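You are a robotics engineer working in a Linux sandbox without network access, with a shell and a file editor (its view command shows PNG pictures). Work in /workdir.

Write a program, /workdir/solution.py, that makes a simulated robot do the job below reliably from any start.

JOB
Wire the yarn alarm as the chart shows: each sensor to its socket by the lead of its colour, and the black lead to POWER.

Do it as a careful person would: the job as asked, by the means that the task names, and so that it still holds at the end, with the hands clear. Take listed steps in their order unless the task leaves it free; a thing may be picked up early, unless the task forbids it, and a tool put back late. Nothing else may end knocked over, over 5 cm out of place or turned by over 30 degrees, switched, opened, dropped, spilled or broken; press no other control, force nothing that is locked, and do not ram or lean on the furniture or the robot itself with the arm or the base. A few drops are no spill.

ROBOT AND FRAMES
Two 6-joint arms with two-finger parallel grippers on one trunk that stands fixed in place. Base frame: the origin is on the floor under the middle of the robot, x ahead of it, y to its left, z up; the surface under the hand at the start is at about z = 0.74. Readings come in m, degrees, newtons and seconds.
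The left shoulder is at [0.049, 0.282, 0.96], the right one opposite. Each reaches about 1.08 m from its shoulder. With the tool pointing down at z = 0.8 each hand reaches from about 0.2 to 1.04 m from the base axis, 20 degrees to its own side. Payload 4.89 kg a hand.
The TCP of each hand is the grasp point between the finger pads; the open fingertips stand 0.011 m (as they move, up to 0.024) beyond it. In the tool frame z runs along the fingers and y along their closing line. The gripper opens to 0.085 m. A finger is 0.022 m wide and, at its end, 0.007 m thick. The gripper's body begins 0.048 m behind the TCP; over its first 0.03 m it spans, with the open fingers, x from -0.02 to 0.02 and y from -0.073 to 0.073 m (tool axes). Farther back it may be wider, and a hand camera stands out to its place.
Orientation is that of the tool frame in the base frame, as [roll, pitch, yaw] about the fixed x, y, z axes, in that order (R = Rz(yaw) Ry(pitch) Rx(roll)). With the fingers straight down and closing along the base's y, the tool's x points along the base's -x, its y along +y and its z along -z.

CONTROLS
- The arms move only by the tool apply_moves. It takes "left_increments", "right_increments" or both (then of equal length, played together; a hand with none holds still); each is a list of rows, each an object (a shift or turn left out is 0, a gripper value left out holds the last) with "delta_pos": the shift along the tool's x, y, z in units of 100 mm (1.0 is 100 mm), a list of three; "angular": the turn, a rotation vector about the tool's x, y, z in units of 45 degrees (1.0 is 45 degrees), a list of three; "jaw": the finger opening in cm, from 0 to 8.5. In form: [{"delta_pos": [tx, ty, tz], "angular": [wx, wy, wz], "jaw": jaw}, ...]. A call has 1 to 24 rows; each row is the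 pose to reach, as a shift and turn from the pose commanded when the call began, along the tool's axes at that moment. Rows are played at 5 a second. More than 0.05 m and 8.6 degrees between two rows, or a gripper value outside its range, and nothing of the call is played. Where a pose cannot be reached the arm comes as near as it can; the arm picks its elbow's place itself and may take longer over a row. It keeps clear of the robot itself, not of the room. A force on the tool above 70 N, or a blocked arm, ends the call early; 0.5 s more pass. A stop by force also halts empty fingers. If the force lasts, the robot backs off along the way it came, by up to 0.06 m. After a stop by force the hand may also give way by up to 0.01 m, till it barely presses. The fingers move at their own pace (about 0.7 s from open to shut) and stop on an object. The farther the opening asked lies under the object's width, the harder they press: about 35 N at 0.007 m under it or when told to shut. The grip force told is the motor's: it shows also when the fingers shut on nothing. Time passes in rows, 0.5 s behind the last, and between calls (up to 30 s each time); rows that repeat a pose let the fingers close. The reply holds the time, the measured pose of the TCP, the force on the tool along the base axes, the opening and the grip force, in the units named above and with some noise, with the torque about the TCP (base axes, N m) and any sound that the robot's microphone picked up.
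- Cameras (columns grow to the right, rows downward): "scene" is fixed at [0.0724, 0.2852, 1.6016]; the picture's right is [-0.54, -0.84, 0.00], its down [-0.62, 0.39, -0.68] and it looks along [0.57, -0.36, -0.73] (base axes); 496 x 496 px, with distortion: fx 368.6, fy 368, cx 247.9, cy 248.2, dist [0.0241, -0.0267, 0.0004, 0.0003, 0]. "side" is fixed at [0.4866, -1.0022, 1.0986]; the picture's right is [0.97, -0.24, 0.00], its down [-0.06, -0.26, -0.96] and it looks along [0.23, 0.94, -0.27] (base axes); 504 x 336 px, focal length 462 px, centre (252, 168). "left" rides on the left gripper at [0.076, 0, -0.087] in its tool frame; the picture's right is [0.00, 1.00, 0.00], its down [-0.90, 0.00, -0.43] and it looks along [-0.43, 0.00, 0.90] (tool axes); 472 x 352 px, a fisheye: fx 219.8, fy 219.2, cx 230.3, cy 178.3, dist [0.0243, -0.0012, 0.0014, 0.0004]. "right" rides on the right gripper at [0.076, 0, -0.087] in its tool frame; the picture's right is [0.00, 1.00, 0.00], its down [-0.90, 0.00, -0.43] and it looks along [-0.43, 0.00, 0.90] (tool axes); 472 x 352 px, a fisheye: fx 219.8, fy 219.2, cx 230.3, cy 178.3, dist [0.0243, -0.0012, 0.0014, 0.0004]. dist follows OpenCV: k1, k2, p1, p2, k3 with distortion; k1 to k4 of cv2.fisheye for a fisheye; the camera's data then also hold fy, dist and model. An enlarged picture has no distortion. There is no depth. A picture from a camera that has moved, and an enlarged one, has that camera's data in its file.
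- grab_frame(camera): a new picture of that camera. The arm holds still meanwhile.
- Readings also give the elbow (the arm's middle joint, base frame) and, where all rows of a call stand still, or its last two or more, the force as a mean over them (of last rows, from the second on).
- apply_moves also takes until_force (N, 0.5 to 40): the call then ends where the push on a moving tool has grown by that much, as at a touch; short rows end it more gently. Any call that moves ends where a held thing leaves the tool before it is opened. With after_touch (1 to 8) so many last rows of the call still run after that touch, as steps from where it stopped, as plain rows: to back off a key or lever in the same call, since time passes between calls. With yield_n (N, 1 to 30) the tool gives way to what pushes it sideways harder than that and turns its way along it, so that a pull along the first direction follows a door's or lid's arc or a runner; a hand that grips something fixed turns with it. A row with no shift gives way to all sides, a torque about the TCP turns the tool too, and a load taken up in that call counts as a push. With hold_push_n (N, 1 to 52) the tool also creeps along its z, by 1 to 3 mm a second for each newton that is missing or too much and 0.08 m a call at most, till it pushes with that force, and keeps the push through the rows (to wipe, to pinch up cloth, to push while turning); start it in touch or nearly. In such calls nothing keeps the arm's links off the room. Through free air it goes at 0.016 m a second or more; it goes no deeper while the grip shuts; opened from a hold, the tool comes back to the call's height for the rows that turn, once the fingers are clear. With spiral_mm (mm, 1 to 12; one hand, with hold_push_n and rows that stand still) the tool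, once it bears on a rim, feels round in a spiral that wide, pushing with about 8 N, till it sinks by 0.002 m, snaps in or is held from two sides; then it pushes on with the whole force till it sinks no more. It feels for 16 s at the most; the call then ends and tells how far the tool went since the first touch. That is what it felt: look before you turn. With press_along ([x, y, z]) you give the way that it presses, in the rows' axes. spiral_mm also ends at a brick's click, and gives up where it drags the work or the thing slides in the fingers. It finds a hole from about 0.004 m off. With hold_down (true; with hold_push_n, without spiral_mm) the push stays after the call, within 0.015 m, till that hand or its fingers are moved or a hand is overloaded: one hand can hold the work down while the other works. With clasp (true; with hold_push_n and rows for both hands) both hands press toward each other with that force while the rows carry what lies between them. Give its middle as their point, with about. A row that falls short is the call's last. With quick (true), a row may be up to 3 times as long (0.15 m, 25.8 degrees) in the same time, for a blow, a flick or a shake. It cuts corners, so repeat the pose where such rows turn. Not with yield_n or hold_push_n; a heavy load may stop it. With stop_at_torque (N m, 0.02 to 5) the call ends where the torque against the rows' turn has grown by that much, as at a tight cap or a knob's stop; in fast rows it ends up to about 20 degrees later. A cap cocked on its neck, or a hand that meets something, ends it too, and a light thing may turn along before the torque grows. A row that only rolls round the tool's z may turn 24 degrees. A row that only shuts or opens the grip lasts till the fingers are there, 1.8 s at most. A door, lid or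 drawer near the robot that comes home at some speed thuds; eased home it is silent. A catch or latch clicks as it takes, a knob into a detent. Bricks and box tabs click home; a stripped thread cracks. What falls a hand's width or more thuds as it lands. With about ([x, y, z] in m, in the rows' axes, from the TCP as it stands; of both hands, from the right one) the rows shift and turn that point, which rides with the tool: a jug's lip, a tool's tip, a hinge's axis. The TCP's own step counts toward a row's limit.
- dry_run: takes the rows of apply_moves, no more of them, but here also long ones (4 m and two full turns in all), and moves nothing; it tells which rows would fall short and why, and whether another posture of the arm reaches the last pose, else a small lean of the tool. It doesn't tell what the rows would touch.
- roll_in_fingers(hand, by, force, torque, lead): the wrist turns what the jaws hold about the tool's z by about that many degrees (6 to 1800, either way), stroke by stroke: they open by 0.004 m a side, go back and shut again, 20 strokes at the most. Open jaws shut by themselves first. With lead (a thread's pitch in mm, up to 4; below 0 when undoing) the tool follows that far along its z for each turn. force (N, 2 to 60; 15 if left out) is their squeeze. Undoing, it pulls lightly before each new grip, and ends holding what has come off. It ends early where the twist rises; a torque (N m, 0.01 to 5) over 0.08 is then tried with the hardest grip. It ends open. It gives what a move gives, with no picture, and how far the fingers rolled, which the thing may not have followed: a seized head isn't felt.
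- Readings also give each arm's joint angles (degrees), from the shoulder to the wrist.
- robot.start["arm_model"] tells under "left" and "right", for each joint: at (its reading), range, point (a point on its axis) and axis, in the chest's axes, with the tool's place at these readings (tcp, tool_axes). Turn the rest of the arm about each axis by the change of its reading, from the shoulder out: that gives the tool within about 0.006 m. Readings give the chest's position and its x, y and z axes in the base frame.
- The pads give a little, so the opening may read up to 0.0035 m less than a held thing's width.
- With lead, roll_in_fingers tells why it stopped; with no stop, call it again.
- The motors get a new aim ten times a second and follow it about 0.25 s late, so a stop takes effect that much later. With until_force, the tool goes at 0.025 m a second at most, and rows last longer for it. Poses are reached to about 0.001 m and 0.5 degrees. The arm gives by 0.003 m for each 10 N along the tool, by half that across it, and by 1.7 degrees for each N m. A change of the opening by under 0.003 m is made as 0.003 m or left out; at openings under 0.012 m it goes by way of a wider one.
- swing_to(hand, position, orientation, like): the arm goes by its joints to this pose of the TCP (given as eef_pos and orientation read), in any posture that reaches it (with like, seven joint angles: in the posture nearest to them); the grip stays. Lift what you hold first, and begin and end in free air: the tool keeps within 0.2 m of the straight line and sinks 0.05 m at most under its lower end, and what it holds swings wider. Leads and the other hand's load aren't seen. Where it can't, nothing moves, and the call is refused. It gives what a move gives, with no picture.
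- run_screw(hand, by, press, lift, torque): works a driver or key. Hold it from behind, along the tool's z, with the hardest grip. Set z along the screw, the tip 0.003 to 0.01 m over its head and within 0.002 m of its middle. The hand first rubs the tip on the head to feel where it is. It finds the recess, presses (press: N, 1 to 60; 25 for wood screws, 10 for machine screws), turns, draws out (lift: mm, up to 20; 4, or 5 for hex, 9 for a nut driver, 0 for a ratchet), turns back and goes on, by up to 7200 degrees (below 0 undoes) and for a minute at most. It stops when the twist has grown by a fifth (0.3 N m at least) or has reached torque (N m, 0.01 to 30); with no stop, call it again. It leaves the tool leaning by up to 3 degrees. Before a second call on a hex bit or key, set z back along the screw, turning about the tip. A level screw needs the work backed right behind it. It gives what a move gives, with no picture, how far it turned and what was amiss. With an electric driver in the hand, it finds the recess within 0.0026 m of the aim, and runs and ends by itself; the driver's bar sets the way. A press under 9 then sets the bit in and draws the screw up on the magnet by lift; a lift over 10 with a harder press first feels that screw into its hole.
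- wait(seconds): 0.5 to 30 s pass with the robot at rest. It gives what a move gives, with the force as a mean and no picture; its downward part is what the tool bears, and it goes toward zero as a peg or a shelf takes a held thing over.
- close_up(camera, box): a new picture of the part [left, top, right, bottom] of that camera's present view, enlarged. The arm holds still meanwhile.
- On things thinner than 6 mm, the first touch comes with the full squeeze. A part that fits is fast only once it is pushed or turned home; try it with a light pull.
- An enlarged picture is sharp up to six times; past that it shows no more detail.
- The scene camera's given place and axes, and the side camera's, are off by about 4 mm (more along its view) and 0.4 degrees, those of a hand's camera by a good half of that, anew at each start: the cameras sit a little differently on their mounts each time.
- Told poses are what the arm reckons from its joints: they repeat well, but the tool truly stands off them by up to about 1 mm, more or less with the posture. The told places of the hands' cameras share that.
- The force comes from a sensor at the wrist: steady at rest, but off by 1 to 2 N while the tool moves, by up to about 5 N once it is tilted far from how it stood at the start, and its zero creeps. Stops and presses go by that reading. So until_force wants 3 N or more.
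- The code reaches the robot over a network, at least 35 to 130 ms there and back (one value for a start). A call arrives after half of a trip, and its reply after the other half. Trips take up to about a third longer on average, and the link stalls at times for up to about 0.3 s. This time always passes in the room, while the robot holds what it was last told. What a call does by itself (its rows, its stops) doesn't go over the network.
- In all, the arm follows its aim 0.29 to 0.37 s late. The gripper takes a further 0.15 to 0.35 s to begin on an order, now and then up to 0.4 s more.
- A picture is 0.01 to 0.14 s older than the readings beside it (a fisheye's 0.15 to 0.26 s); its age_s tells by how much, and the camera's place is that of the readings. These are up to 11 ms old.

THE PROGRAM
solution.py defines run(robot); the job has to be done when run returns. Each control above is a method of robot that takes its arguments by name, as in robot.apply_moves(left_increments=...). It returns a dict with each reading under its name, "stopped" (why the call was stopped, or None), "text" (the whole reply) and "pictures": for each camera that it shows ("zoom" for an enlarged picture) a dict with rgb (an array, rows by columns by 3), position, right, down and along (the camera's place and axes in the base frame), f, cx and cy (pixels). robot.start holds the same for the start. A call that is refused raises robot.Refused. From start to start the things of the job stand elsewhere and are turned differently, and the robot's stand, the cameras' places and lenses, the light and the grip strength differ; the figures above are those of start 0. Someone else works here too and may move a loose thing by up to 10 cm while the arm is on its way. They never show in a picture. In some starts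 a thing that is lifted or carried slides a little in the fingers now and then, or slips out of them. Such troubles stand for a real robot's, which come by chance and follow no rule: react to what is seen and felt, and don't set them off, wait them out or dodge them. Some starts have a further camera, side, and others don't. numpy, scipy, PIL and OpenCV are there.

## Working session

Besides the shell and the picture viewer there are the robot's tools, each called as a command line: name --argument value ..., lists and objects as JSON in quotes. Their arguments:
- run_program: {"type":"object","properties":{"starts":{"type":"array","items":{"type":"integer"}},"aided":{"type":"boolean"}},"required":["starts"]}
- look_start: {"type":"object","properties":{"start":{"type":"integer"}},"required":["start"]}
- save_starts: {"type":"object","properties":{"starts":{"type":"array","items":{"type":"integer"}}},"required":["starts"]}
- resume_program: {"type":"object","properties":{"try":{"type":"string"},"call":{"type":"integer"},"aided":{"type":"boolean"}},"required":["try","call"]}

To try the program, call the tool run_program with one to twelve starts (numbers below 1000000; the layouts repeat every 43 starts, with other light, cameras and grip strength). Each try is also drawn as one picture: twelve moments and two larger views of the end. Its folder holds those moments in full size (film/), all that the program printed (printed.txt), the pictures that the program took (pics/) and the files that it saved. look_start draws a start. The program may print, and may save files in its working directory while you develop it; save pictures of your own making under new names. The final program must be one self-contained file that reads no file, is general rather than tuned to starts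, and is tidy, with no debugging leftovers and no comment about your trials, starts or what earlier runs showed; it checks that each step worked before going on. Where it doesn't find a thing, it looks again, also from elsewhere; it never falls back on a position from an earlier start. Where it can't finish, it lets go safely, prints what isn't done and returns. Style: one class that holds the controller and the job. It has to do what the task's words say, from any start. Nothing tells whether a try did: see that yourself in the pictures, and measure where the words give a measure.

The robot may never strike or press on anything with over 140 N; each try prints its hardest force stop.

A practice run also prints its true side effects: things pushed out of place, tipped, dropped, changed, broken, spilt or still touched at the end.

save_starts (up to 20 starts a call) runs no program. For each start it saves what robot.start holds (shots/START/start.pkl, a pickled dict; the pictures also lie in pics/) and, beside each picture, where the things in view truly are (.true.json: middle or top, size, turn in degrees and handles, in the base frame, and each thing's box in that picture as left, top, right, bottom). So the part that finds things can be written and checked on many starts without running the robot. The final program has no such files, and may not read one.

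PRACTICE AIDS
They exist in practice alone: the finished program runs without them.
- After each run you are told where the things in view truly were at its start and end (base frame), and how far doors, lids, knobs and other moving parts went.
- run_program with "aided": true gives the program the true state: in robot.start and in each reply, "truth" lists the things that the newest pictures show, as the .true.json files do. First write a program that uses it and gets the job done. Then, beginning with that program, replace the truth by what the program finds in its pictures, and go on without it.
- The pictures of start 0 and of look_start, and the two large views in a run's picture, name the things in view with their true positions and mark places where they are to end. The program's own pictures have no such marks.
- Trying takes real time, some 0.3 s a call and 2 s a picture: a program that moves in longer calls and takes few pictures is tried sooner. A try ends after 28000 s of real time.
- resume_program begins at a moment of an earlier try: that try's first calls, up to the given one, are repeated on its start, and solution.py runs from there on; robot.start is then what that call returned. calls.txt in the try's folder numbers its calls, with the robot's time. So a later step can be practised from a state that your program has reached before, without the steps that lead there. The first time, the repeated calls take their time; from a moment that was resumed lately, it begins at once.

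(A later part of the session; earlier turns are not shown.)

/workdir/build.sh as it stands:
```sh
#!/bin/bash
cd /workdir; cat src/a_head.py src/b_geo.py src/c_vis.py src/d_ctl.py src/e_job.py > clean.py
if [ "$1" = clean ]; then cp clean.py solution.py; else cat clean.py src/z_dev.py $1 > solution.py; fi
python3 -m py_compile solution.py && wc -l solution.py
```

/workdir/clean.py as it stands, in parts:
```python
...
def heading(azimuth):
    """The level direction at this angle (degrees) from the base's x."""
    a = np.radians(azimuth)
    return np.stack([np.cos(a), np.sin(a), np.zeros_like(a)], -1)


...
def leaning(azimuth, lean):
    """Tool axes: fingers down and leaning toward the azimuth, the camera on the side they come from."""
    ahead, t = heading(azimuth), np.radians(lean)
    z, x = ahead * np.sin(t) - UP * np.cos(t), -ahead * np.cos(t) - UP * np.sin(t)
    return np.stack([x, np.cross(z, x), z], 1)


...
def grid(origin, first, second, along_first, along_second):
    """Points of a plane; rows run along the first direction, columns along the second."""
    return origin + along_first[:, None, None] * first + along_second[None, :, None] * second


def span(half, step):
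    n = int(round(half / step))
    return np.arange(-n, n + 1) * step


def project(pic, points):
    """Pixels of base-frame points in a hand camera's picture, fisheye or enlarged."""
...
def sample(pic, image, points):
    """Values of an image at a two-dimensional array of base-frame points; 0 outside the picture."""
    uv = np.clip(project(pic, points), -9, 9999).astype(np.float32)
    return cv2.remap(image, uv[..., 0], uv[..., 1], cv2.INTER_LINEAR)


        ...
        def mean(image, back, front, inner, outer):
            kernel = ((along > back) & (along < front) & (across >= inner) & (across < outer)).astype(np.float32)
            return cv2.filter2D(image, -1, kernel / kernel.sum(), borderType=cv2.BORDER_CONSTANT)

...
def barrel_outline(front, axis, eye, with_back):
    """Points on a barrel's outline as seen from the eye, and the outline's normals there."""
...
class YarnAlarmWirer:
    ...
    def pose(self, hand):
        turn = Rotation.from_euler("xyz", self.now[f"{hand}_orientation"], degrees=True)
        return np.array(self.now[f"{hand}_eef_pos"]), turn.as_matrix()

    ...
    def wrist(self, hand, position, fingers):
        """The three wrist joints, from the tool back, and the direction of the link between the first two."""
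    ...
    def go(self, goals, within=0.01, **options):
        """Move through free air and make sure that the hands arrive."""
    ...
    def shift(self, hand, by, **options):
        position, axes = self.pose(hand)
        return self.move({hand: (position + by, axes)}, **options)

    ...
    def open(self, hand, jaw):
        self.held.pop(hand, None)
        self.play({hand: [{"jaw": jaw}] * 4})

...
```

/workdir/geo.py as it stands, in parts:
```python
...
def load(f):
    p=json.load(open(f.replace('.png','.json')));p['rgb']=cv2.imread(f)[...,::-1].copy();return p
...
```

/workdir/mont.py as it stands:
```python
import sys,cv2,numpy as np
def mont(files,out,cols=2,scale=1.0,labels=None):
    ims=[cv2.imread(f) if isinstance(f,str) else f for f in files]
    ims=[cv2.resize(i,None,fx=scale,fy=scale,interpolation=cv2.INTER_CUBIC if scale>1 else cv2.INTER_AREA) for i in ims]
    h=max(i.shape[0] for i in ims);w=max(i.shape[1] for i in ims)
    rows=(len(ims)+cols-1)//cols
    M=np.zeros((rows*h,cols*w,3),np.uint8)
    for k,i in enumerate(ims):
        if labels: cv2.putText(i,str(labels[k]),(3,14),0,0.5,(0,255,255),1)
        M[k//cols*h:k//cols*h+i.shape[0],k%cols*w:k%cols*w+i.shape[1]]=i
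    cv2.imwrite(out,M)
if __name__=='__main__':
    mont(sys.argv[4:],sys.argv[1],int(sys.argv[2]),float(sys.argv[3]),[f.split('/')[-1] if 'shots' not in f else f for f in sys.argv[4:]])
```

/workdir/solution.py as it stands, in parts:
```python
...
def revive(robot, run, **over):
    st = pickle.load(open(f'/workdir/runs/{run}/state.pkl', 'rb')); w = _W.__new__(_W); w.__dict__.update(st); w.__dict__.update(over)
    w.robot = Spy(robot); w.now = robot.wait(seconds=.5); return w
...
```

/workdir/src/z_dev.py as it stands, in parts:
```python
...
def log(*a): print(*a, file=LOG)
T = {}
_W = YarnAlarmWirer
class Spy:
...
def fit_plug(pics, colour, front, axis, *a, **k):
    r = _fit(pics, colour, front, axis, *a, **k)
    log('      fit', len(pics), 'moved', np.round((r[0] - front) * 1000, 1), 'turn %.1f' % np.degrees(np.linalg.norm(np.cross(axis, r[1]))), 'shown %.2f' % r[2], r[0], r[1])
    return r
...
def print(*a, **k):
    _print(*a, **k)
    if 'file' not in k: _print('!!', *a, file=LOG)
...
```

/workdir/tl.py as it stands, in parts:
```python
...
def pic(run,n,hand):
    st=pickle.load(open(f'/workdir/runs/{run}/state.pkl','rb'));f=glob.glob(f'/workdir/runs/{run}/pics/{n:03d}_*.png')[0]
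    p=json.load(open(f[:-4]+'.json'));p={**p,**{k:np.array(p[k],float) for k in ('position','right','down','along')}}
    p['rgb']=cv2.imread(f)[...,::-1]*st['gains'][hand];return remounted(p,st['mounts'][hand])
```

View /workdir/runs/012_start30/film.png

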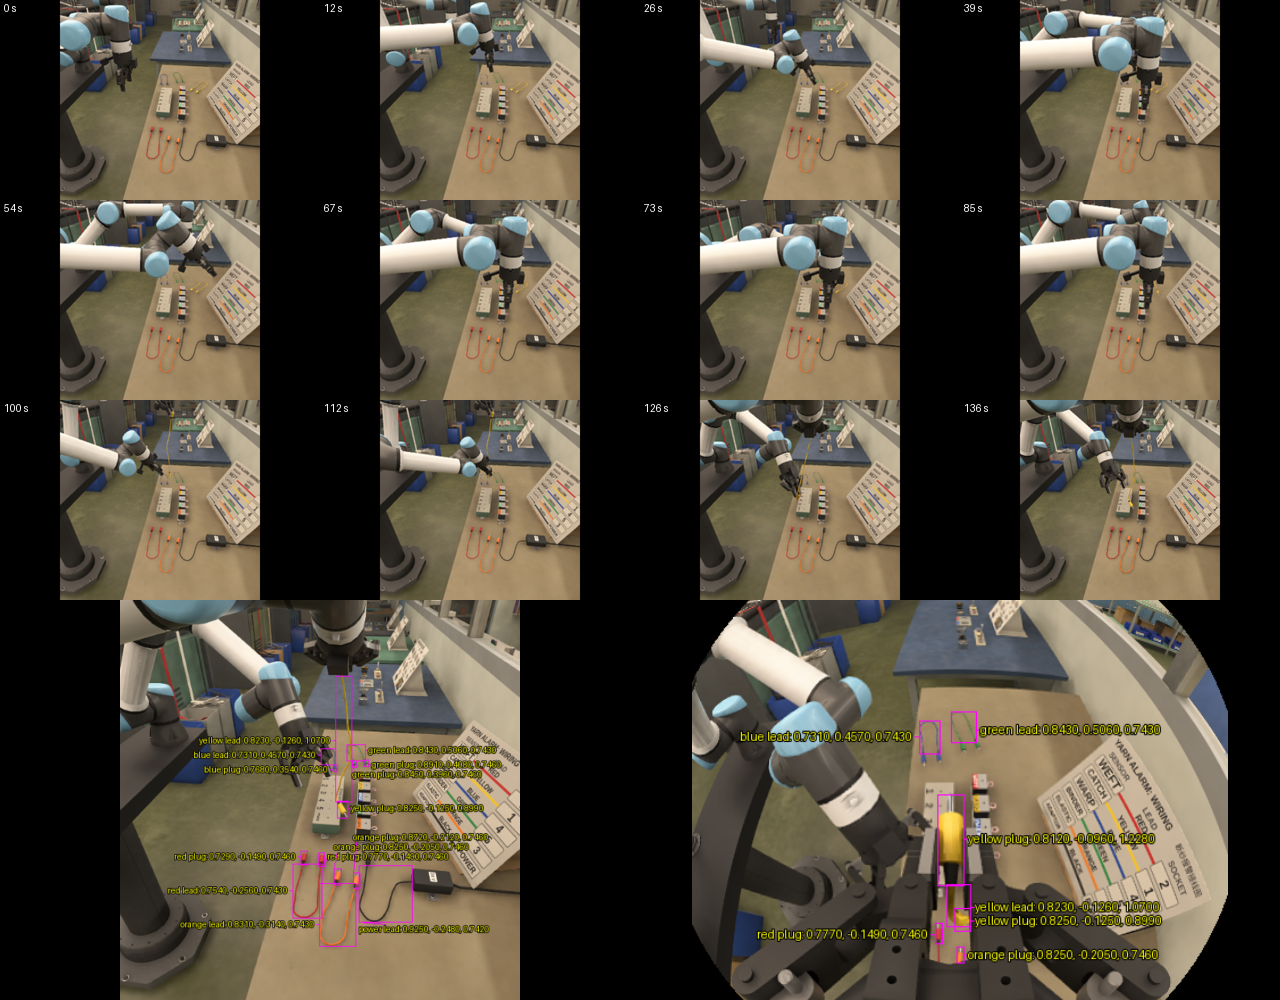

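```bash
cd /workdir && cat runs/012_start30/log.txt; cat runs/012_start11/log.txt; cat runs/012_start0/log.txt; cat tl.py; nproc; free -g
```

```text
#1 t=2 find_rig
#4 t=6 measure_holes
#27 t=50 read_chart
   origin [0.7782 0.0996 0.7405] -0.05291340991840343 mounts {'left': array([-0.6, -2. ,  6.2, -0.2, -2.3,  0.7]), 'right': array([ 1.3, -0.6,  2.1, -1.6,  3.5,  0.6])} chart [ 0.3072 -0.105  -0.0005] 13.759772013379834 {'red': 2, 'yellow': 1, 'blue': 4, 'green': 5, 'orange': 3, 'black': 6} sensor [ 0.112  -0.0002  0.0496]
#30 t=57 pick_up yellow
      fit 1 moved [0.8 1.8 0.1] turn 3.6 shown 1.00 [0.945  0.2755 0.747 ] [-0.5531 -0.8331 -0.0002]
      fit 1 moved [-0.1  0.8  0.1] turn 3.5 shown 1.00 [0.9846 0.2489 0.747 ] [-0.5527 -0.8334 -0.0009]
   plugs [([0.167, 0.176, 0.006], -124, False), ([0.206, 0.149, 0.006], -124, False)] -> ('left', array([0.167, 0.176, 0.006]), (25, -1, np.False_))
      fit 2 moved [ 0.6 -0.3 -0.3] turn 0.1 shown 1.00 [0.9457 0.2751 0.7466] [-0.5548 -0.832  -0.0018]
   #44 left 4 | None | None [0.9501, 0.2819, 0.7673] F [-0.5, -0.3, 0.6] 0.0244
      fit 1 moved [ 0.1 -0.1  0.1] turn 0.6 shown 0.93 [0.9456 0.2751 0.7869] [-0.5486 -0.8361  0.006 ]
   #47 grip left [-16.    0.1  15.2] ang -115.3 POOR 0.0128 est-true(tool) [-0.  -0.5  0.2] tilt 90 est 0.3
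#47 t=82 take_other_end left yellow
      fit 2 moved [ 8.4  9.5 -4.7] turn 7.7 shown 1.00 [0.7862 0.2575 0.8585] [ 0.0003 -0.0681 -0.9977]
      fit 2 moved [ 2.3  2.  -0.8] turn 2.8 shown 1.00 [0.7885 0.2595 0.8577] [ 0.0317 -0.0307 -0.999 ]
      fit 1 moved [-0.4 -0.1 -0.3] turn 2.8 shown 1.00 [0.7885 0.259  0.8574] [-0.0139 -0.0113 -0.9998]
   #64 grip right [11.   0.3 31.6] ang 36.3 ok 0.0128 est-true(tool) [-0.1 -0.3  0.8] tilt 3 est 89.0
#64 t=115 take_other_end right yellow
#64 t=115 abreast
      fit 2 moved [ 29.1 -23.4  -9.7] turn 36.4 shown 0.29 [ 0.8497 -0.1523  0.8853] [ 0.0535 -0.8388 -0.5418]
!! yellow lead: the hanging yellow plug could not be measured
LOOKUP stop
end 73 136.3 [] 263 {'apply_moves': 195, 'grab_frame': 6, 'close_up': 51} cpu 12
#1 t=2 find_rig
   SHORT #2 right [ 3.6 -1.  -2.6]
#4 t=6 measure_holes
#27 t=51 read_chart
   origin [0.6785 0.0006 0.7405] 0.061956416589595165 mounts {'left': array([ 0.7,  2.1,  2.3, -5.3,  4.1, -5. ]), 'right': array([ 1.5, -0.9, -1.3, -0.5, -2.5,  1.2])} chart [ 0.3135 -0.0272 -0.0005] 13.643454781054498 {'red': 2, 'yellow': 1, 'blue': 4, 'green': 5, 'orange': 3, 'black': 6} sensor [0.112  0.     0.0498]
#30 t=58 pick_up yellow
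      fit 1 moved [-0.1  1.5 -0. ] turn 3.7 shown 1.00 [0.8296 0.1702 0.7468] [ 0.1101 -0.9939 -0.0027]
      fit 1 moved [-0.7  2.  -0. ] turn 4.1 shown 1.00 [0.877  0.1751 0.7468] [ 0.1032 -0.9947 -0.0021]
   plugs [([0.151, 0.17, 0.006], -84, False), ([0.199, 0.175, 0.006], -84, False)] -> ('left', array([0.199, 0.175, 0.006]), (55.0, 1, np.False_))
      fit 2 moved [-0.2 -0.2 -1.7] turn 0.3 shown 1.00 [0.8768 0.1749 0.7451] [ 0.1056 -0.9944 -0.0057]
   #43 left 4 | None | None [0.8734, 0.2059, 0.7633] F [-1.1, -1.1, 1.8] 0.0243
      fit 1 moved [-0.1 -0.4  0. ] turn 0.7 shown 0.96 [0.8761 0.1743 0.7851] [ 0.1146 -0.9934 -0.0098]
   #46 grip left [ 3.3  0.2 36.2] ang 34.4 ok 0.0128 est-true(tool) [-1.7  1.2  0.7] tilt 90 est 0.6
#46 t=81 take_other_end left yellow
      fit 2 moved [ 1.5  4.6 -2. ] turn 9.5 shown 1.00 [0.71   0.2544 0.8714] [-0.0415 -0.1026 -0.9939]
      fit 2 moved [ 0.3  0.3 -0.2] turn 4.7 shown 1.00 [0.7104 0.2547 0.8712] [ 0.0141 -0.0419 -0.999 ]
      fit 1 moved [-0.7  1.  -0.4] turn 1.0 shown 0.89 [0.7097 0.2557 0.8708] [ 0.03   -0.041  -0.9987]
   #61 grip right [10.6  1.2 32. ] ang 34.6 ok 0.0128 est-true(tool) [-0.1  0.5 -0.9] tilt 3 est 87.1
#61 t=110 plug_in_next yellow
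#61 t=110 abreast
      fit 1 moved [-0.3  0.3 -0.6] turn 2.6 shown 0.93 [0.7901 0.0683 0.8199] [-0.0136  0.0395 -0.9991]
   #66 grip right [11.1  1.5 32.3] ang 35.1 ok 0.0128 est-true(tool) [ 0.6  1.  -0.3] tilt 1 est 87.6
#66 t=122 push_home right ('yellow', 'sensor') 10.0
   #70 right 6 | None | None [0.7807, 0.0672, 0.8321] F [-1.2, 0.2, 4.2] 0.0128
      height 9.1
      height 9.1
   TIGHT #70 right [17. 14. 10.  7.  3.  0. -3. -4. -4.]
   #71 right 18 | stopped in row 10 (right hand): the force on the tool changed by as much as was asked; the commanded pose now lies on the row's line, as far along as the tool got | snap [0.7816, 0.0666, 0.8216] F [0.1, -0.2, -1.5] 0.0128
#71 t=132 let_go right
#75 t=140 plug_in_next yellow
      fit 1 moved [-0.2  0.4 -0.8] turn 1.2 shown 0.86 [0.678  0.1111 0.8092] [ 0.     -0.0215 -0.9998]
   #78 grip left [ 3.9  0.5 36.7] ang 34.2 ok 0.0128 est-true(tool) [-0.1  0.3 -0.1] tilt 1 est 88.8
#78 t=145 push_home left ('yellow', 'socket') -10.0
   #82 left 6 | stopped in row 8 (left hand): the force on the tool changed by as much as was asked; the commanded pose now lies on the row's line, as far along as the tool got | None [0.6612, 0.1119, 0.8244] F [-1.1, -2.5, 0.3] 0.0128
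      height 11.5
   #87 left 6 | stopped in row 7 (left hand): the force on the tool changed by as much as was asked; the commanded pose now lies on the row's line, as far along as the tool got | None [0.663, 0.1121, 0.8256] F [-1.1, -3.0, 0.2] 0.0128
      height 12.6
   #92 left 6 | stopped in row 7 (left hand): the force on the tool changed by as much as was asked; the commanded pose now lies on the row's line, as far along as the tool got | None [0.6586, 0.1128, 0.8264] F [-0.9, -2.3, 1.1] 0.0128
      height 13.3
   #97 left 6 | stopped in row 7 (left hand): the force on the tool changed by as much as was asked; the commanded pose now lies on the row's line, as far along as the tool got | None [0.6609, 0.114, 0.8262] F [-0.7, -2.2, 1.1] 0.0128
      height 13.3
   #100 left 6 | stopped in row 7 (left hand): the force on the tool changed by as much as was asked; the commanded pose now lies on the row's line, as far along as the tool got | None [0.6613, 0.1107, 0.8252] F [-0.5, -2.3, 0.6] 0.0128
      height 12.2
   #103 left 6 | stopped in row 7 (left hand): the force on the tool changed by as much as was asked; the commanded pose now lies on the row's line, as far along as the tool got | None [0.6659, 0.1113, 0.8262] F [-0.5, -3.2, 1.2] 0.0128
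      height 13.2
   #108 left 6 | stopped in row 7 (left hand): the force on the tool changed by as much as was asked; the commanded pose now lies on the row's line, as far along as the tool got | None [0.6568, 0.1125, 0.8265] F [-1.1, -2.9, 1.1] 0.0128
      height 13.5
   #113 left 6 | stopped in row 6 (left hand): the force on the tool changed by as much as was asked; the commanded pose now lies on the row's line, as far along as the tool got | None [0.6633, 0.1143, 0.8263] F [-0.7, -2.6, 0.6] 0.0128
      height 13.3
   #118 left 6 | stopped in row 8 (left hand): the force on the tool changed by as much as was asked; the commanded pose now lies on the row's line, as far along as the tool got | None [0.6633, 0.1106, 0.8219] F [-0.5, -1.9, 0.7] 0.0128
      height 8.9
      height 8.9
   TIGHT #118 left [17. 13. 10.  7.  3. -0. -4. -4. -4.]
   #119 left 23 | stopped in row 11 (left hand): the force on the tool changed by as much as was asked; the commanded pose now lies on the row's line, as far along as the tool got | None [0.663, 0.1107, 0.8108] F [1.3, -0.2, -1.1] 0.0128
      height -2.0
   TIGHT #119 left [ 6.  4.  2. -0. -2. -4. -4. -4. -4.]
   #120 left 33 | None | snap [0.6629, 0.1109, 0.8062] F [-1.1, 3.3, 20.6] 0.0128
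   SHORT #121 left [ 0.4 -1.  -8.1]
#122 t=220 let_go left
#126 t=227 pick_up green
      fit 1 moved [1.8 0.3 0.1] turn 4.2 shown 1.00 [0.7308 0.2861 0.7469] [-0.2717 -0.9624  0.0008]
      fit 1 moved [2.7 0.9 0.1] turn 4.5 shown 1.00 [0.7767 0.2732 0.747 ] [-0.2675 -0.9636  0.0009]
   plugs [([0.052, 0.285, 0.006], -106, False), ([0.098, 0.273, 0.007], -106, False)] -> ('left', array([0.052, 0.285, 0.006]), (55.0, 1, np.False_))
      fit 2 moved [-0.3  0.3  0. ] turn 0.1 shown 1.00 [0.7305 0.2864 0.7469] [-0.2701 -0.9628 -0.0003]
   #138 left 4 | None | None [0.7391, 0.3166, 0.7643] F [-0.6, 0.3, 1.6] 0.024
      fit 1 moved [-0.6  0.1 -0.4] turn 0.7 shown 0.96 [0.7299 0.2863 0.7863] [-0.2605 -0.9654 -0.0106]
   #141 grip left [ 3.6  0.6 36. ] ang 34.7 ok 0.0128 est-true(tool) [-0.7  0.8 -1.6] tilt 90 est 0.6
#141 t=250 take_other_end left green
   SHORT #145 right [ 1.2  0.1 -3.5]
      fit 2 moved [-6.8 -5.7  5.2] turn 5.9 shown 1.00 [0.7101 0.2642 0.8694] [-0.039  -0.0945 -0.9948]
      fit 2 moved [16.2 10.5 -8.4] turn 2.2 shown 0.71 [0.7263 0.2746 0.861 ] [-0.0747 -0.1056 -0.9916]
      fit 1 moved [ 0.5 -0.5  0. ] turn 0.0 shown 0.04 [0.727 0.274 0.861] [-0.0723 -0.108  -0.9915]
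   #156 grip right [10.5  0.  31.1] ang 34.6 ok 0.0128 est-true(tool) [11.9 -0.8  3. ] tilt 3 est 82.5
#156 t=279 plug_in_next green
#156 t=279 abreast
      fit 1 moved [0. 0. 0.] turn 0.0 shown 0.00 [ 0.7908 -0.0672  0.8206] [ 0.0038 -0.0052 -1.    ]
   #161 grip right [10.5  0.  31.1] ang 34.6 ok 0.0128 est-true(tool) [11.5 -0.8  3.5] tilt 5 est 89.6
#161 t=290 push_home right ('green', 'sensor') 10.0
   #163 right 6 | None | None [0.7818, -0.0692, 0.8274] F [-1.1, 0.4, -1.4] 0.0128
      height 5.6
      height 5.6
   TIGHT #163 right [12. 10.  7.  4.  1. -2. -4. -4. -4.]
   #164 right 24 | None | None [0.782, -0.069, 0.8162] F [-4.9, -1.6, 19.1] 0.0128
      height -5.4
   TIGHT #164 right [ 1. -0. -2. -3. -4. -4. -4. -4. -4.]
   #165 right 12 | stopped in row 5 (right hand): the force on the tool changed by as much as was asked; the commanded pose now lies on the row's line, as far along as the tool got | None [0.7819, -0.069, 0.8165] F [-1.9, -0.1, 2.2] 0.0128
!! green lead: the green plug does not snap into its sensor
LOOKUP stop
end 165 299.3 [('yellow', 'sensor'), ('yellow', 'socket')] 570 {'apply_moves': 476, 'grab_frame': 7, 'close_up': 71} cpu 18
#1 t=2 find_rig
#4 t=6 measure_holes
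#27 t=51 read_chart
   origin [ 0.6792 -0.0508  0.7394] 0.025370359280756816 mounts {'left': array([-0.3,  0.1, -4. ,  2.1,  0. ,  0.2]), 'right': array([ 1.2, -1.3,  1.3, -1.6, -2.8, -1.5])} chart [ 0.2753 -0.0089  0.0006] 19.26838641273059 {'red': 2, 'yellow': 1, 'blue': 4, 'green': 5, 'orange': 3, 'black': 6} sensor [ 0.1119 -0.      0.0502]
#30 t=58 pick_up yellow
      fit 1 moved [ 2.2 -1.   0. ] turn 7.3 shown 1.00 [0.7945 0.2748 0.7458] [-0.0466 -0.9989 -0.0004]
      fit 1 moved [-0.1 -1.5  0.1] turn 1.8 shown 1.00 [0.7464 0.2771 0.7458] [-0.032  -0.9995  0.0027]
   plugs [([0.115, 0.326, 0.006], -93, True), ([0.067, 0.328, 0.006], -92, False)] -> ('left', array([0.067, 0.328, 0.006]), (55.0, 1, np.False_))
      fit 2 moved [-0.9 -1.   0.2] turn 1.0 shown 1.00 [0.7456 0.2762 0.7461] [-0.033  -0.9993 -0.0148]
   #44 left 4 | None | None [0.7467, 0.3076, 0.7646] F [0.5, 0.4, 1.0] 0.0244
      fit 1 moved [-0.3 -0.2 -0.3] turn 1.1 shown 1.00 [0.7452 0.2759 0.7848] [-0.0287 -0.999  -0.0351]
   #47 grip left [ 2.5  0.3 37.1] ang 33.1 ok 0.0127 est-true(tool) [0.  0.5 1.4] tilt 89 est 2.0
#47 t=83 take_other_end left yellow
      fit 2 moved [ 6.8  4.5 -2.2] turn 5.4 shown 0.96 [0.7126 0.21   0.8727] [-0.0533 -0.0771 -0.9956]
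      fit 2 moved [14.3  9.4 -7. ] turn 7.2 shown 0.43 [0.7269 0.2194 0.8657] [-0.1418 -0.1637 -0.9763]
!! yellow lead: the hanging yellow plug does not keep still
LOOKUP stop
end 59 109.2 [] 200 {'apply_moves': 137, 'grab_frame': 7, 'close_up': 46} cpu 11
import pickle,time,sys,json,glob
exec(open('/workdir/clean.py').read())
np.set_printoptions(precision=4,suppress=True,linewidth=170)
from mont import mont
def pic(run,n,hand):
    st=pickle.load(open(f'/workdir/runs/{run}/state.pkl','rb'));f=glob.glob(f'/workdir/runs/{run}/pics/{n:03d}_*.png')[0]
    p=json.load(open(f[:-4]+'.json'));p={**p,**{k:np.array(p[k],float) for k in ('position','right','down','along')}}
    p['rgb']=cv2.imread(f)[...,::-1]*st['gains'][hand];return remounted(p,st['mounts'][hand])
2
               total        used        free      shared  buff/cache   available
Mem:               3           0           3           0           0           3
Swap:              0           0           0
```

```bash
cd /workdir && sed -n 47,62p runs/012_start0/calls.txt | cut -c1-150; ls runs/012_start0/pics | tail -14; sed -n 141,157p runs/012_start11/calls.txt | cut -c1-120; ls runs/012_start11/pics | grep png | tail -8; cat mont.py
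```

```text
47 83.3 s close_up
48 86.5 s apply_moves
49 89.5 s apply_moves
50 93.0 s apply_moves
51 97.3 s apply_moves
52 101.1 s apply_moves
53 101.1 s close_up
54 103.2 s apply_moves
55 103.3 s close_up
56 106.5 s apply_moves
57 106.6 s close_up
58 109.2 s apply_moves
59 109.2 s close_up
050_zoom.json
050_zoom.png
052_zoom.json
052_zoom.png
060_zoom.json
060_zoom.png
069_zoom.json
069_zoom.png
071_zoom.json
071_zoom.png
074_zoom.json
074_zoom.png
076_zoom.json
076_zoom.png
141 250.3 s close_up
142 253.2 s apply_moves
143 256.1 s apply_moves
144 258.6 s apply_moves
145 262.9 s apply_moves
146 266.6 s apply_moves
147 266.7 s close_up
148 268.9 s apply_moves
149 269.0 s close_up
150 272.2 s apply_moves
151 272.3 s close_up
152 274.8 s apply_moves
153 274.9 s close_up
154 276.7 s apply_moves
155 278.8 s apply_moves
156 278.8 s close_up
157 282.3 s apply_moves
166_zoom.png
172_zoom.png
179_zoom.png
181_zoom.png
183_zoom.png
185_zoom.png
188_zoom.png
194_zoom.png
import sys,cv2,numpy as np
def mont(files,out,cols=2,scale=1.0,labels=None):
    ims=[cv2.imread(f) if isinstance(f,str) else f for f in files]
    ims=[cv2.resize(i,None,fx=scale,fy=scale,interpolation=cv2.INTER_CUBIC if scale>1 else cv2.INTER_AREA) for i in ims]
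    h=max(i.shape[0] for i in ims);w=max(i.shape[1] for i in ims)
    rows=(len(ims)+cols-1)//cols
    M=np.zeros((rows*h,cols*w,3),np.uint8)
    for k,i in enumerate(ims):
        if labels: cv2.putText(i,str(labels[k]),(3,14),0,0.5,(0,255,255),1)
        M[k//cols*h:k//cols*h+i.shape[0],k%cols*w:k%cols*w+i.shape[1]]=i
    cv2.imwrite(out,M)
if __name__=='__main__':
    mont(sys.argv[4:],sys.argv[1],int(sys.argv[2]),float(sys.argv[3]),[f.split('/')[-1] if 'shots' not in f else f for f in sys.argv[4:]])
```

```bash
cd /workdir && python3 mont.py v/a.png 4 0.7 runs/012_start0/pics/{069,071,074,076}_zoom.png runs/012_start11/pics/{183,185,188,194}_zoom.png && cat > src/x1.py <<'EOF'
def run(robot):
    w = revive(robot, '012_start0')
    t0 = w.now['clock']
    for k in range(5):
        out = []
        for i in range(14):
            r = robot.grab_frame(camera='right')
            out += [t['centre'] for t in r['truth'] if t['name'] == 'yellow plug' and t['centre'][2] < 1.0]
        w.now = robot.wait(seconds=2.)
        log(w.now['clock'] - t0, np.round((np.array(out) - np.mean(out, 0)) * 1000).astype(int).T.tolist(), np.mean(out, 0))
EOF
./build.sh src/x1.py
```

```text
1064 solution.py
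```

View /workdir/v/a.png

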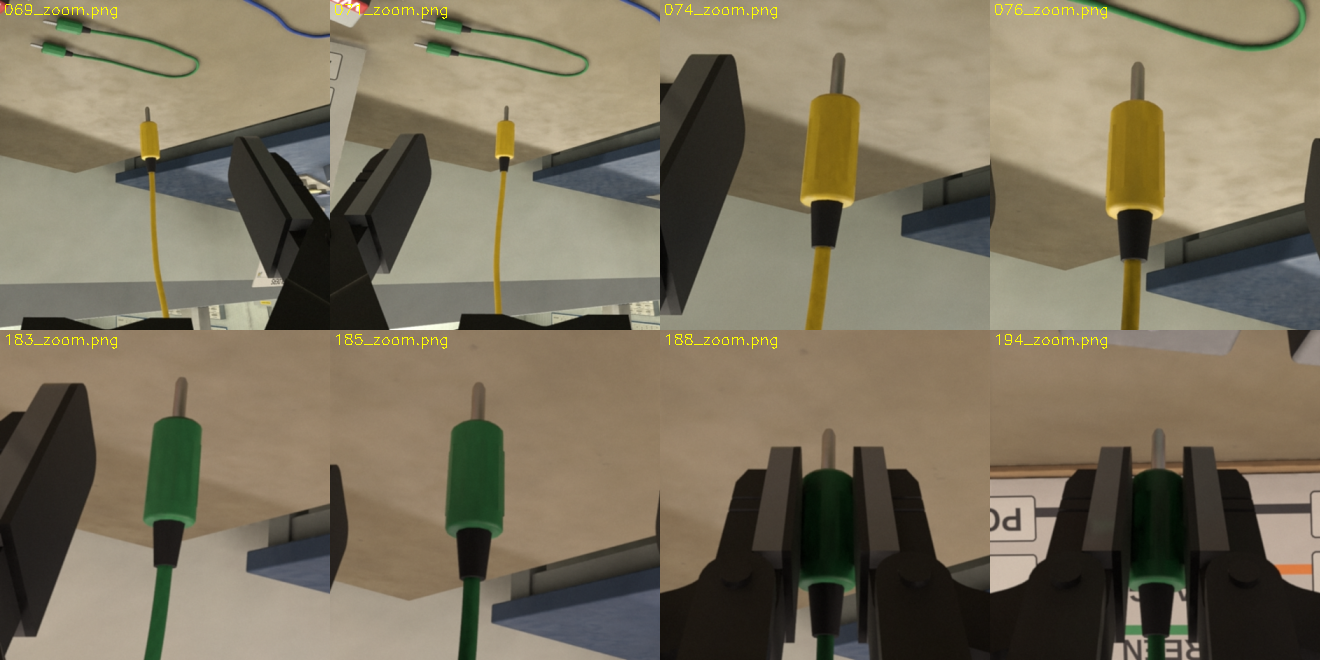

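resume_program --try "runs/012_start0" --call 53 --aided true

```text
start 0: the program crashed; ended at 101 s after 0 calls; force stops 0; side effects: ya yellow lead a is still touched; picture: runs/014_start0/film.png
truly, at the start (base frame, m): red lead middle [0.678, -0.447, 0.743]; red plug middle [0.628, -0.349, 0.746], turned -171.0 degrees; red plug middle [0.674, -0.337, 0.746], turned 38.0 degrees; yellow lead middle [0.772, 0.394, 0.744]; yellow plug middle [0.746, 0.288, 0.747], turned -134.0 degrees; yellow plug middle [0.795, 0.286, 0.747], turned -20.0 degrees; blue lead middle [0.611, 0.335, 0.743]; blue plug middle [0.61, 0.226, 0.746], turned -174.0 degrees; blue plug middle [0.657, 0.236, 0.746], turned 20.0 degrees; green lead middle [0.784, 0.296, 0.743]; green plug middle [0.798, 0.187, 0.746], turned 26.0 degrees; green plug middle [0.843, 0.203, 0.746], turned 47.0 degrees; orange lead middle [0.752, -0.344, 0.743]; orange plug middle [0.684, -0.258, 0.746], turned -161.0 degrees; orange plug middle [0.727, -0.238, 0.746], turned -174.0 degrees; power lead middle [0.842, -0.413, 0.742]
truly, at the end (base frame, m): red lead middle [0.678, -0.447, 0.743]; red plug middle [0.628, -0.349, 0.746], turned -171.0 degrees; red plug middle [0.674, -0.337, 0.746], turned 38.0 degrees; yellow lead middle [0.703, 0.205, 1.075]; yellow plug middle [0.709, 0.146, 1.227], turned -138.0 degrees; yellow plug middle [0.713, 0.211, 0.884], turned 86.0 degrees; blue lead middle [0.611, 0.335, 0.743]; blue plug middle [0.61, 0.226, 0.746], turned -174.0 degrees; blue plug middle [0.657, 0.236, 0.746], turned 20.0 degrees; green lead middle [0.782, 0.296, 0.743]; green plug middle [0.797, 0.189, 0.747], turned 33.0 degrees; green plug middle [0.843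, 0.203, 0.746], turned -169.0 degrees; orange lead middle [0.752, -0.344, 0.743]; orange plug middle [0.684, -0.258, 0.746], turned -161.0 degrees; orange plug middle [0.727, -0.238, 0.746], turned -174.0 degrees; power lead middle [0.842, -0.413, 0.742]
Traceback (most recent call last):
  File "solution.py", line 1056, in run
    w = revive(robot, '012_start0')
        ^^^^^^
NameError: name 'revive' is not defined
```

```bash
cd /workdir && cat >> src/z_dev.py <<'EOF'

def revive(robot, run, **over):
    st = pickle.load(open(f'/workdir/runs/{run}/state.pkl', 'rb')); w = _W.__new__(_W); w.__dict__.update(st); w.__dict__.update(over)
    w.robot = Spy(robot); w.now = robot.wait(seconds=.5); return w
EOF
./build.sh src/x1.py
```

```text
1068 solution.py
```

resume_program --try "runs/012_start0" --call 53 --aided true

```text
start 0: the program ran to its end; ended at 121 s after 76 calls; force stops 0; side effects: ya yellow lead a is still touched; picture: runs/015_start0/film.png
truly, at the start (base frame, m): red lead middle [0.678, -0.447, 0.743]; red plug middle [0.628, -0.349, 0.746], turned -171.0 degrees; red plug middle [0.674, -0.337, 0.746], turned 38.0 degrees; yellow lead middle [0.772, 0.394, 0.744]; yellow plug middle [0.746, 0.288, 0.747], turned -134.0 degrees; yellow plug middle [0.795, 0.286, 0.747], turned -20.0 degrees; blue lead middle [0.611, 0.335, 0.743]; blue plug middle [0.61, 0.226, 0.746], turned -174.0 degrees; blue plug middle [0.657, 0.236, 0.746], turned 20.0 degrees; green lead middle [0.784, 0.296, 0.743]; green plug middle [0.798, 0.187, 0.746], turned 26.0 degrees; green plug middle [0.843, 0.203, 0.746], turned 47.0 degrees; orange lead middle [0.752, -0.344, 0.743]; orange plug middle [0.684, -0.258, 0.746], turned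 -161.0 degrees; orange plug middle [0.727, -0.238, 0.746], turned -174.0 degrees; power lead middle [0.842, -0.413, 0.742]
truly, at the end (base frame, m): red lead middle [0.678, -0.447, 0.743]; red plug middle [0.628, -0.349, 0.746], turned -171.0 degrees; red plug middle [0.674, -0.337, 0.746], turned 38.0 degrees; yellow lead middle [0.703, 0.205, 1.075]; yellow plug middle [0.709, 0.146, 1.227], turned -140.0 degrees; yellow plug middle [0.713, 0.211, 0.884], turned 86.0 degrees; blue lead middle [0.611, 0.335, 0.743]; blue plug middle [0.61, 0.226, 0.746], turned -174.0 degrees; blue plug middle [0.657, 0.236, 0.746], turned 20.0 degrees; green lead middle [0.782, 0.296, 0.743]; green plug middle [0.797, 0.189, 0.747], turned 33.0 degrees; green plug middle [0.843, 0.203, 0.746], turned -169.0 degrees; orange lead middle [0.752, -0.344, 0.743]; orange plug middle [0.684, -0.258, 0.746], turned -161.0 degrees; orange plug middle [0.727, -0.238, 0.746], turned -174.0 degrees; power lead middle [0.842, -0.413, 0.742]
```

```bash
cd /workdir && cat runs/015*/log.txt; cut -c1-40 runs/015*/calls.txt | sed -n 53,72p
```

```text
3.5999999999999943 [[0, 0, 0, 0, 0, 0, 0, 0, 0, 0, 0, 0, 0, 0], [0, 0, 0, 0, 0, 0, 0, 0, 0, 0, 0, 0, 0, 0], [0, 0, 0, 0, 0, 0, 0, 0, 0, 0, 0, 0, 0, 0]] [0.713 0.211 0.884]
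7.299999999999997 [[0, 0, 0, 0, 0, 0, 0, 0, 0, 0, 0, 0, 0, 0], [0, 0, 0, 0, 0, 0, 0, 0, 0, 0, 0, 0, 0, 0], [0, 0, 0, 0, 0, 0, 0, 0, 0, 0, 0, 0, 0, 0]] [0.713 0.211 0.884]
11.0 [[0, 0, 0, 0, 0, 0, 0, 0, 0, 0, 0, 0, 0, 0], [0, 0, 0, 0, 0, 0, 0, 0, 0, 0, 0, 0, 0, 0], [0, 0, 0, 0, 0, 0, 0, 0, 0, 0, 0, 0, 0, 0]] [0.713 0.211 0.884]
14.799999999999997 [[0, 0, 0, 0, 0, 0, 0, 0, 0, 0, 0, 0, 0, 0], [0, 0, 0, 0, 0, 0, 0, 0, 0, 0, 0, 0, 0, 0], [0, 0, 0, 0, 0, 0, 0, 0, 0, 0, 0, 0, 0, 0]] [0.713 0.211 0.884]
18.5 [[0, 0, 0, 0, 0, 0, 0, 0, 0, 0, 0, 0, 0, 0], [0, 0, 0, 0, 0, 0, 0, 0, 0, 0, 0, 0, 0, 0], [0, 0, 0, 0, 0, 0, 0, 0, 0, 0, 0, 0, 0, 0]] [0.713 0.211 0.884]
53 101.1 s close_up
54 102.2 s wait
55 102.3 s grab_frame
56 102.3 s grab_frame
57 102.4 s grab_frame
58 102.5 s grab_frame
59 102.6 s grab_frame
60 102.7 s grab_frame
61 102.7 s grab_frame
62 102.8 s grab_frame
63 102.9 s grab_frame
64 103.0 s grab_frame
65 103.0 s grab_frame
66 103.1 s grab_frame
67 103.2 s grab_frame
68 103.3 s grab_frame
69 105.8 s wait
70 105.9 s grab_frame
71 106.0 s grab_frame
72 106.1 s grab_frame
```

```bash
cd /workdir && cat > t7.py <<'EOF'
from tl import *
def draw(p,front,axis,col=(255,0,255),im=None):
    im=np.clip(p['rgb'][...,::-1],0,255).astype(np.uint8).copy() if im is None else im
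    for u in project(p,barrel_outline(front,axis,p['position'],True)[0]): cv2.circle(im,tuple(int(round(v*16)) for v in u),24,col,-1,shift=4)
    return im
if __name__=='__main__':
  ims=[]
  for run,ns,c,f,a in (('012_start0',(74,76),'yellow',[0.7126,0.21,0.8727],[-0.0533,-0.0771,-0.9956]),('012_start11',(183,185),'green',[0.7101,0.2642,0.8694],[-0.039,-0.0945,-0.9948])):
    ps=[pic(run,n,'right') for n in ns];f=np.array(f);a=np.array(a)
    for p in ps:
        print(p['position'],p['f'],p.get('age_s'))
        ims.append(draw(p,f,a))
        r=fit_plug([p],c,f,a,[.01,.01,.01],.1);print('single',r)
        r=fit_plug([p],c,f,a,[.01,.01,.0005],.1);print('single h',r)
    r=fit_plug(ps,c,f,a,.004,.1);print(r)
    for k in (0,1): draw(ps[k],r[0],r[1],(255,255,0),ims[k-2])
  mont(ims,'v/a.png',4,.7)
EOF
python3 t7.py; tail -c 900 runs/012_start0/printed.txt
```

```text
[0.5761 0.1115 0.9408] 961.0 0.262
single (array([0.7149, 0.2121, 0.8714]), array([-0.0235, -0.0493, -0.9985]), np.float64(1.0))
single h (array([0.7127, 0.2105, 0.8726]), array([ 0.0007, -0.0349, -0.9994]), np.float64(1.0))
[0.6288 0.1297 0.9417] 806.7 0.252
single (array([0.7201, 0.2122, 0.8715]), array([-0.0201, -0.0479, -0.9987]), np.float64(1.0))
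single h (array([0.7187, 0.2109, 0.8726]), array([-0.0038, -0.0308, -0.9995]), np.float64(1.0))
(array([0.7265, 0.2187, 0.866 ]), array([-0.1347, -0.1757, -0.9752]), np.float64(0.42857142857142855))
[0.5715 0.1668 0.9398] 961.0 0.195
single (array([0.7149, 0.2676, 0.8662]), array([-0.0378, -0.0756, -0.9965]), np.float64(1.0))
single h (array([0.7093, 0.2637, 0.8692]), array([ 0.0232, -0.0284, -0.9994]), np.float64(1.0))
[0.6237 0.185  0.9401] 822.1 0.216
single (array([0.7193, 0.2674, 0.866 ]), array([-0.0363, -0.0856, -0.9957]), np.float64(1.0))
single h (array([0.7154, 0.2641, 0.8692]), array([ 0.0162, -0.0333, -0.9994]), np.float64(1.0))
(array([0.7263, 0.2746, 0.861 ]), array([-0.0746, -0.1074, -0.9914]), np.float64(0.7142857142857143))
yellow lead: the hanging yellow plug does not keep still
seated 0
```

```bash
cd /workdir && ls runs/012_start0/film; python3 mont.py v/a.png 2 1.2 $(ls runs/012_start0/film/* | tail -4)
```

```text
00_0s.png
01_12s.png
02_18s.png
03_34s.png
04_45s.png
05_51s.png
06_63s.png
07_68s.png
08_81s.png
09_93s.png
10_101s.png
11_109s.png
```

View /workdir/runs/012_start0/film.png

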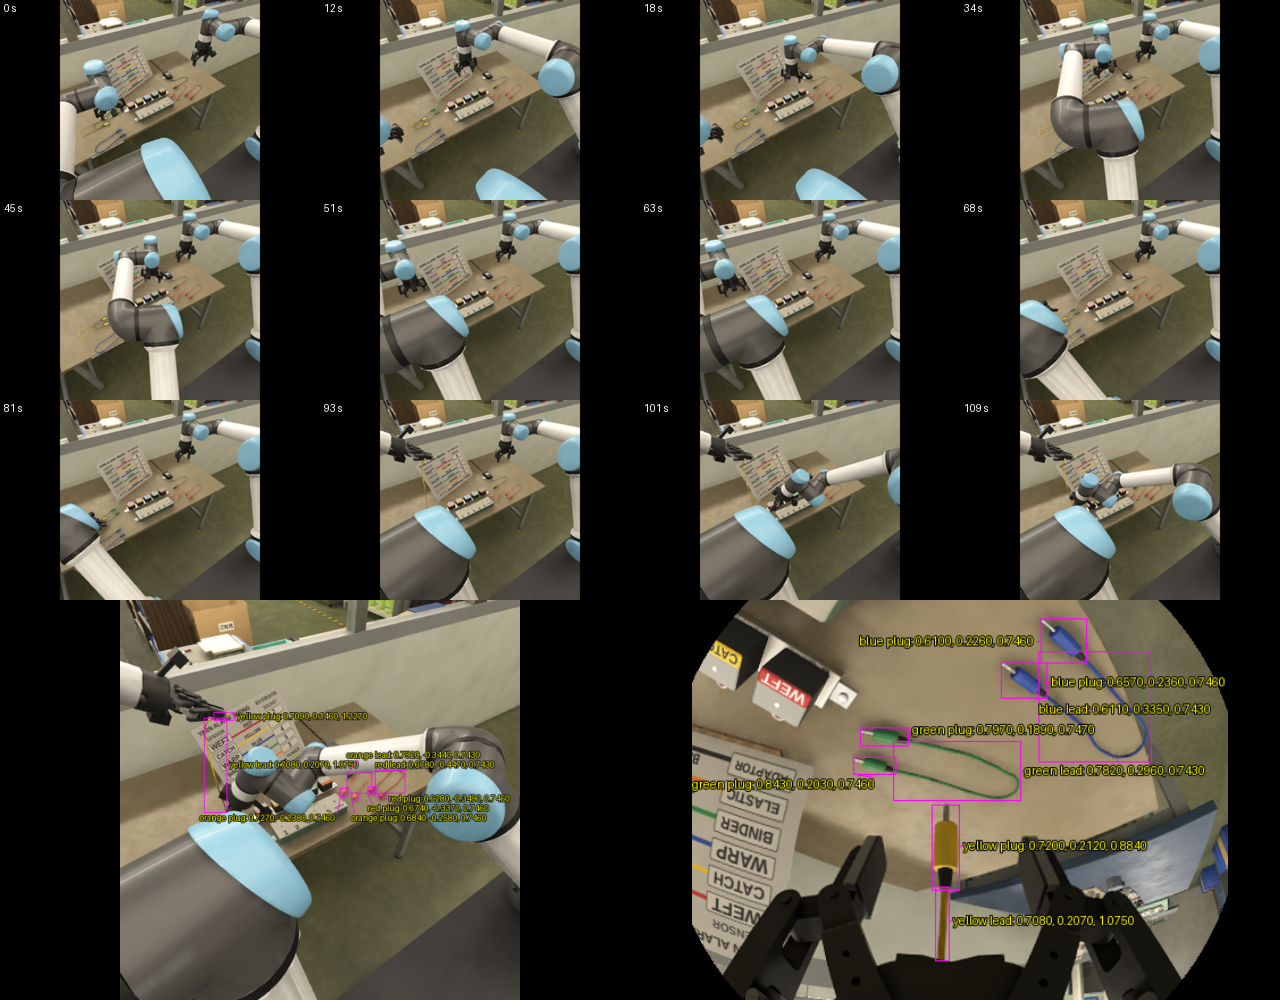

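```bash
cd /workdir && cat > src/x1.py <<'EOF'
def run(robot):
    w = revive(robot, '012_start0')
    log(w.pose('right'), w.now['right_orientation'], w.wrist('right', w.pose('right')[0], w.pose('right')[1][:, 2]))
    a = robot.close_up(camera='side', box=[140, 0, 340, 200])['pictures']['zoom']['rgb']
    r = robot.close_up(camera='scene', box=[60, 100, 260, 300]); b = r['pictures']['zoom']['rgb']
    c = robot.grab_frame(camera='right')['pictures']['right']['rgb']
    for n, i in zip('abc', (a, b, c)): cv2.imwrite(f'my_{n}.png', i[..., ::-1])
    def tr():
        r = robot.grab_frame(camera='right'); return [t['centre'] for t in r['truth'] if t['name'] == 'yellow plug' and t['centre'][2] < 1.0]
    log(tr())
    for d in (heading(45) * -.005, heading(45) * -.005, heading(45) * -.005, heading(45) * -.005, heading(45) * .02, heading(45) * .01, heading(45) * -.01, heading(135) * .01, heading(135) * -.02):
        w.shift('right', d, rest=8); log(d, tr())
EOF
./build.sh src/x1.py
```

```text
1070 solution.py
```

resume_program --try "runs/012_start0" --call 59 --aided true

```text
start 0: the program ran to its end; ended at 136 s after 23 calls; force stops 0; side effects: ya yellow lead a is still touched; ya yellow lead is still touched; picture: runs/016_start0/film.png
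truly, at the start (base frame, m): red lead middle [0.678, -0.447, 0.743]; red plug middle [0.628, -0.349, 0.746], turned -171.0 degrees; red plug middle [0.674, -0.337, 0.746], turned 38.0 degrees; yellow lead middle [0.772, 0.394, 0.744]; yellow plug middle [0.746, 0.288, 0.747], turned -134.0 degrees; yellow plug middle [0.795, 0.286, 0.747], turned -20.0 degrees; blue lead middle [0.611, 0.335, 0.743]; blue plug middle [0.61, 0.226, 0.746], turned -174.0 degrees; blue plug middle [0.657, 0.236, 0.746], turned 20.0 degrees; green lead middle [0.784, 0.296, 0.743]; green plug middle [0.798, 0.187, 0.746], turned 26.0 degrees; green plug middle [0.843, 0.203, 0.746], turned 47.0 degrees; orange lead middle [0.752, -0.344, 0.743]; orange plug middle [0.684, -0.258, 0.746], turned -161.0 degrees; orange plug middle [0.727, -0.238, 0.746], turned -174.0 degrees; power lead middle [0.842, -0.413, 0.742]
truly, at the end (base frame, m): red lead middle [0.678, -0.447, 0.743]; red plug middle [0.628, -0.349, 0.746], turned -171.0 degrees; red plug middle [0.674, -0.337, 0.746], turned 38.0 degrees; yellow lead middle [0.708, 0.206, 1.074]; yellow plug middle [0.709, 0.146, 1.227], turned -141.0 degrees; yellow plug middle [0.721, 0.211, 0.883], turned 82.0 degrees; blue lead middle [0.611, 0.335, 0.743]; blue plug middle [0.61, 0.226, 0.746], turned -174.0 degrees; blue plug middle [0.657, 0.236, 0.746], turned 20.0 degrees; green lead middle [0.782, 0.296, 0.743]; green plug middle [0.797, 0.189, 0.747], turned 33.0 degrees; green plug middle [0.843, 0.203, 0.746], turned -169.0 degrees; orange lead middle [0.752, -0.344, 0.743]; orange plug middle [0.684, -0.258, 0.746], turned -161.0 degrees; orange plug middle [0.727, -0.238, 0.746], turned -174.0 degrees; power lead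 middle [0.842, -0.413, 0.742]
```

```bash
cd /workdir && cat runs/016*/log.txt; python3 mont.py v/a.png 3 1 runs/016*/my_?.png
```

```text
(array([0.7073, 0.2053, 0.9046]), array([[-0.6117, -0.7047,  0.3595],
       [-0.6203,  0.7093,  0.3348],
       [-0.4909, -0.0182, -0.871 ]])) [-178.8, 29.4, -134.6] (array([[ 0.6203,  0.1243,  1.1154],
       [ 0.5481,  0.0751,  1.0667],
       [ 0.6236, -0.0356,  1.0667]]), array([0.7215, 0.4922, 0.487 ]))
[[0.72, 0.211, 0.884]]
[-0.0035 -0.0035 -0.    ] [[0.717, 0.209, 0.883]]
[-0.0035 -0.0035 -0.    ] [[0.715, 0.207, 0.883]]
[-0.0035 -0.0035 -0.    ] [[0.715, 0.207, 0.883]]
[-0.0035 -0.0035 -0.    ] [[0.715, 0.207, 0.883]]
[0.0141 0.0141 0.    ] [[0.719, 0.213, 0.884]]
[0.0071 0.0071 0.    ] [[0.727, 0.22, 0.884]]
[-0.0071 -0.0071 -0.    ] [[0.72, 0.213, 0.884]]
[-0.0071  0.0071  0.    ] [[0.717, 0.215, 0.884]]
[ 0.0141 -0.0141 -0.    ] [[0.721, 0.211, 0.883]]
```

View /workdir/v/a.png

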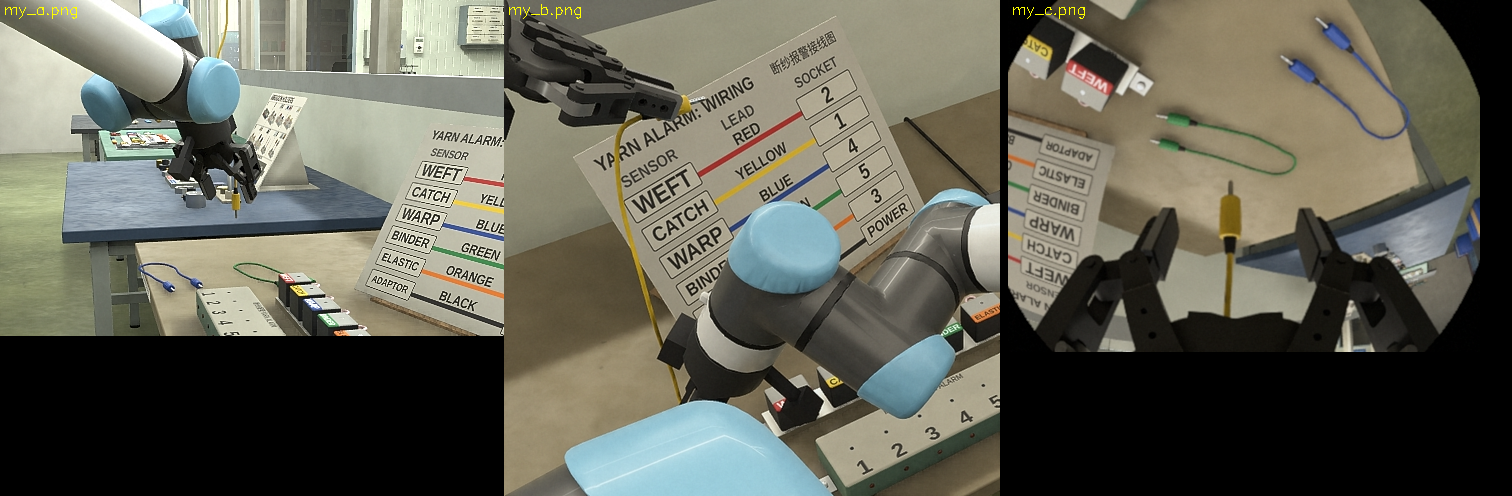

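```bash
cd /workdir && cat > src/x1.py <<'EOF'
def run(robot):
    w = _W(Spy(robot)); out = []
    w.go({'right': (np.array([.62, -.42, .95]), leaning(13, 0))}, rest=4)
    for az in (13, 103):
        w.go({'right': (np.array([.62, -.42, .95]), leaning(az, 0))}, rest=4)
        p = robot.close_up(camera='side', box=[110, 0, 390, 280])['pictures']['zoom']
        p = {**p, **{k: np.array(p[k], float) for k in ('position', 'right', 'down', 'along')}}
        pos, R = w.pose('right'); g = grid(pos + R[:, 2] * -.1, R[:, 2], R[:, 0 if az == 13 else 1], span(.14, .0005), span(.14, .0005))
        im = np.ascontiguousarray(sample(p, (255 * (p['rgb'] / 255.) ** .6).astype(np.uint8), g)[..., ::-1])
        for k in range(0, 561, 40): im[k, ::4] = 0, 0, 255; im[::4, k] = 0, 0, 255
        im[480, :] = 0, 255, 0; im[:, 280] = 0, 255, 0
        cv2.imwrite(f'my_{az}.png', im)
EOF
./build.sh src/x1.py
```

```text
1070 solution.py
```

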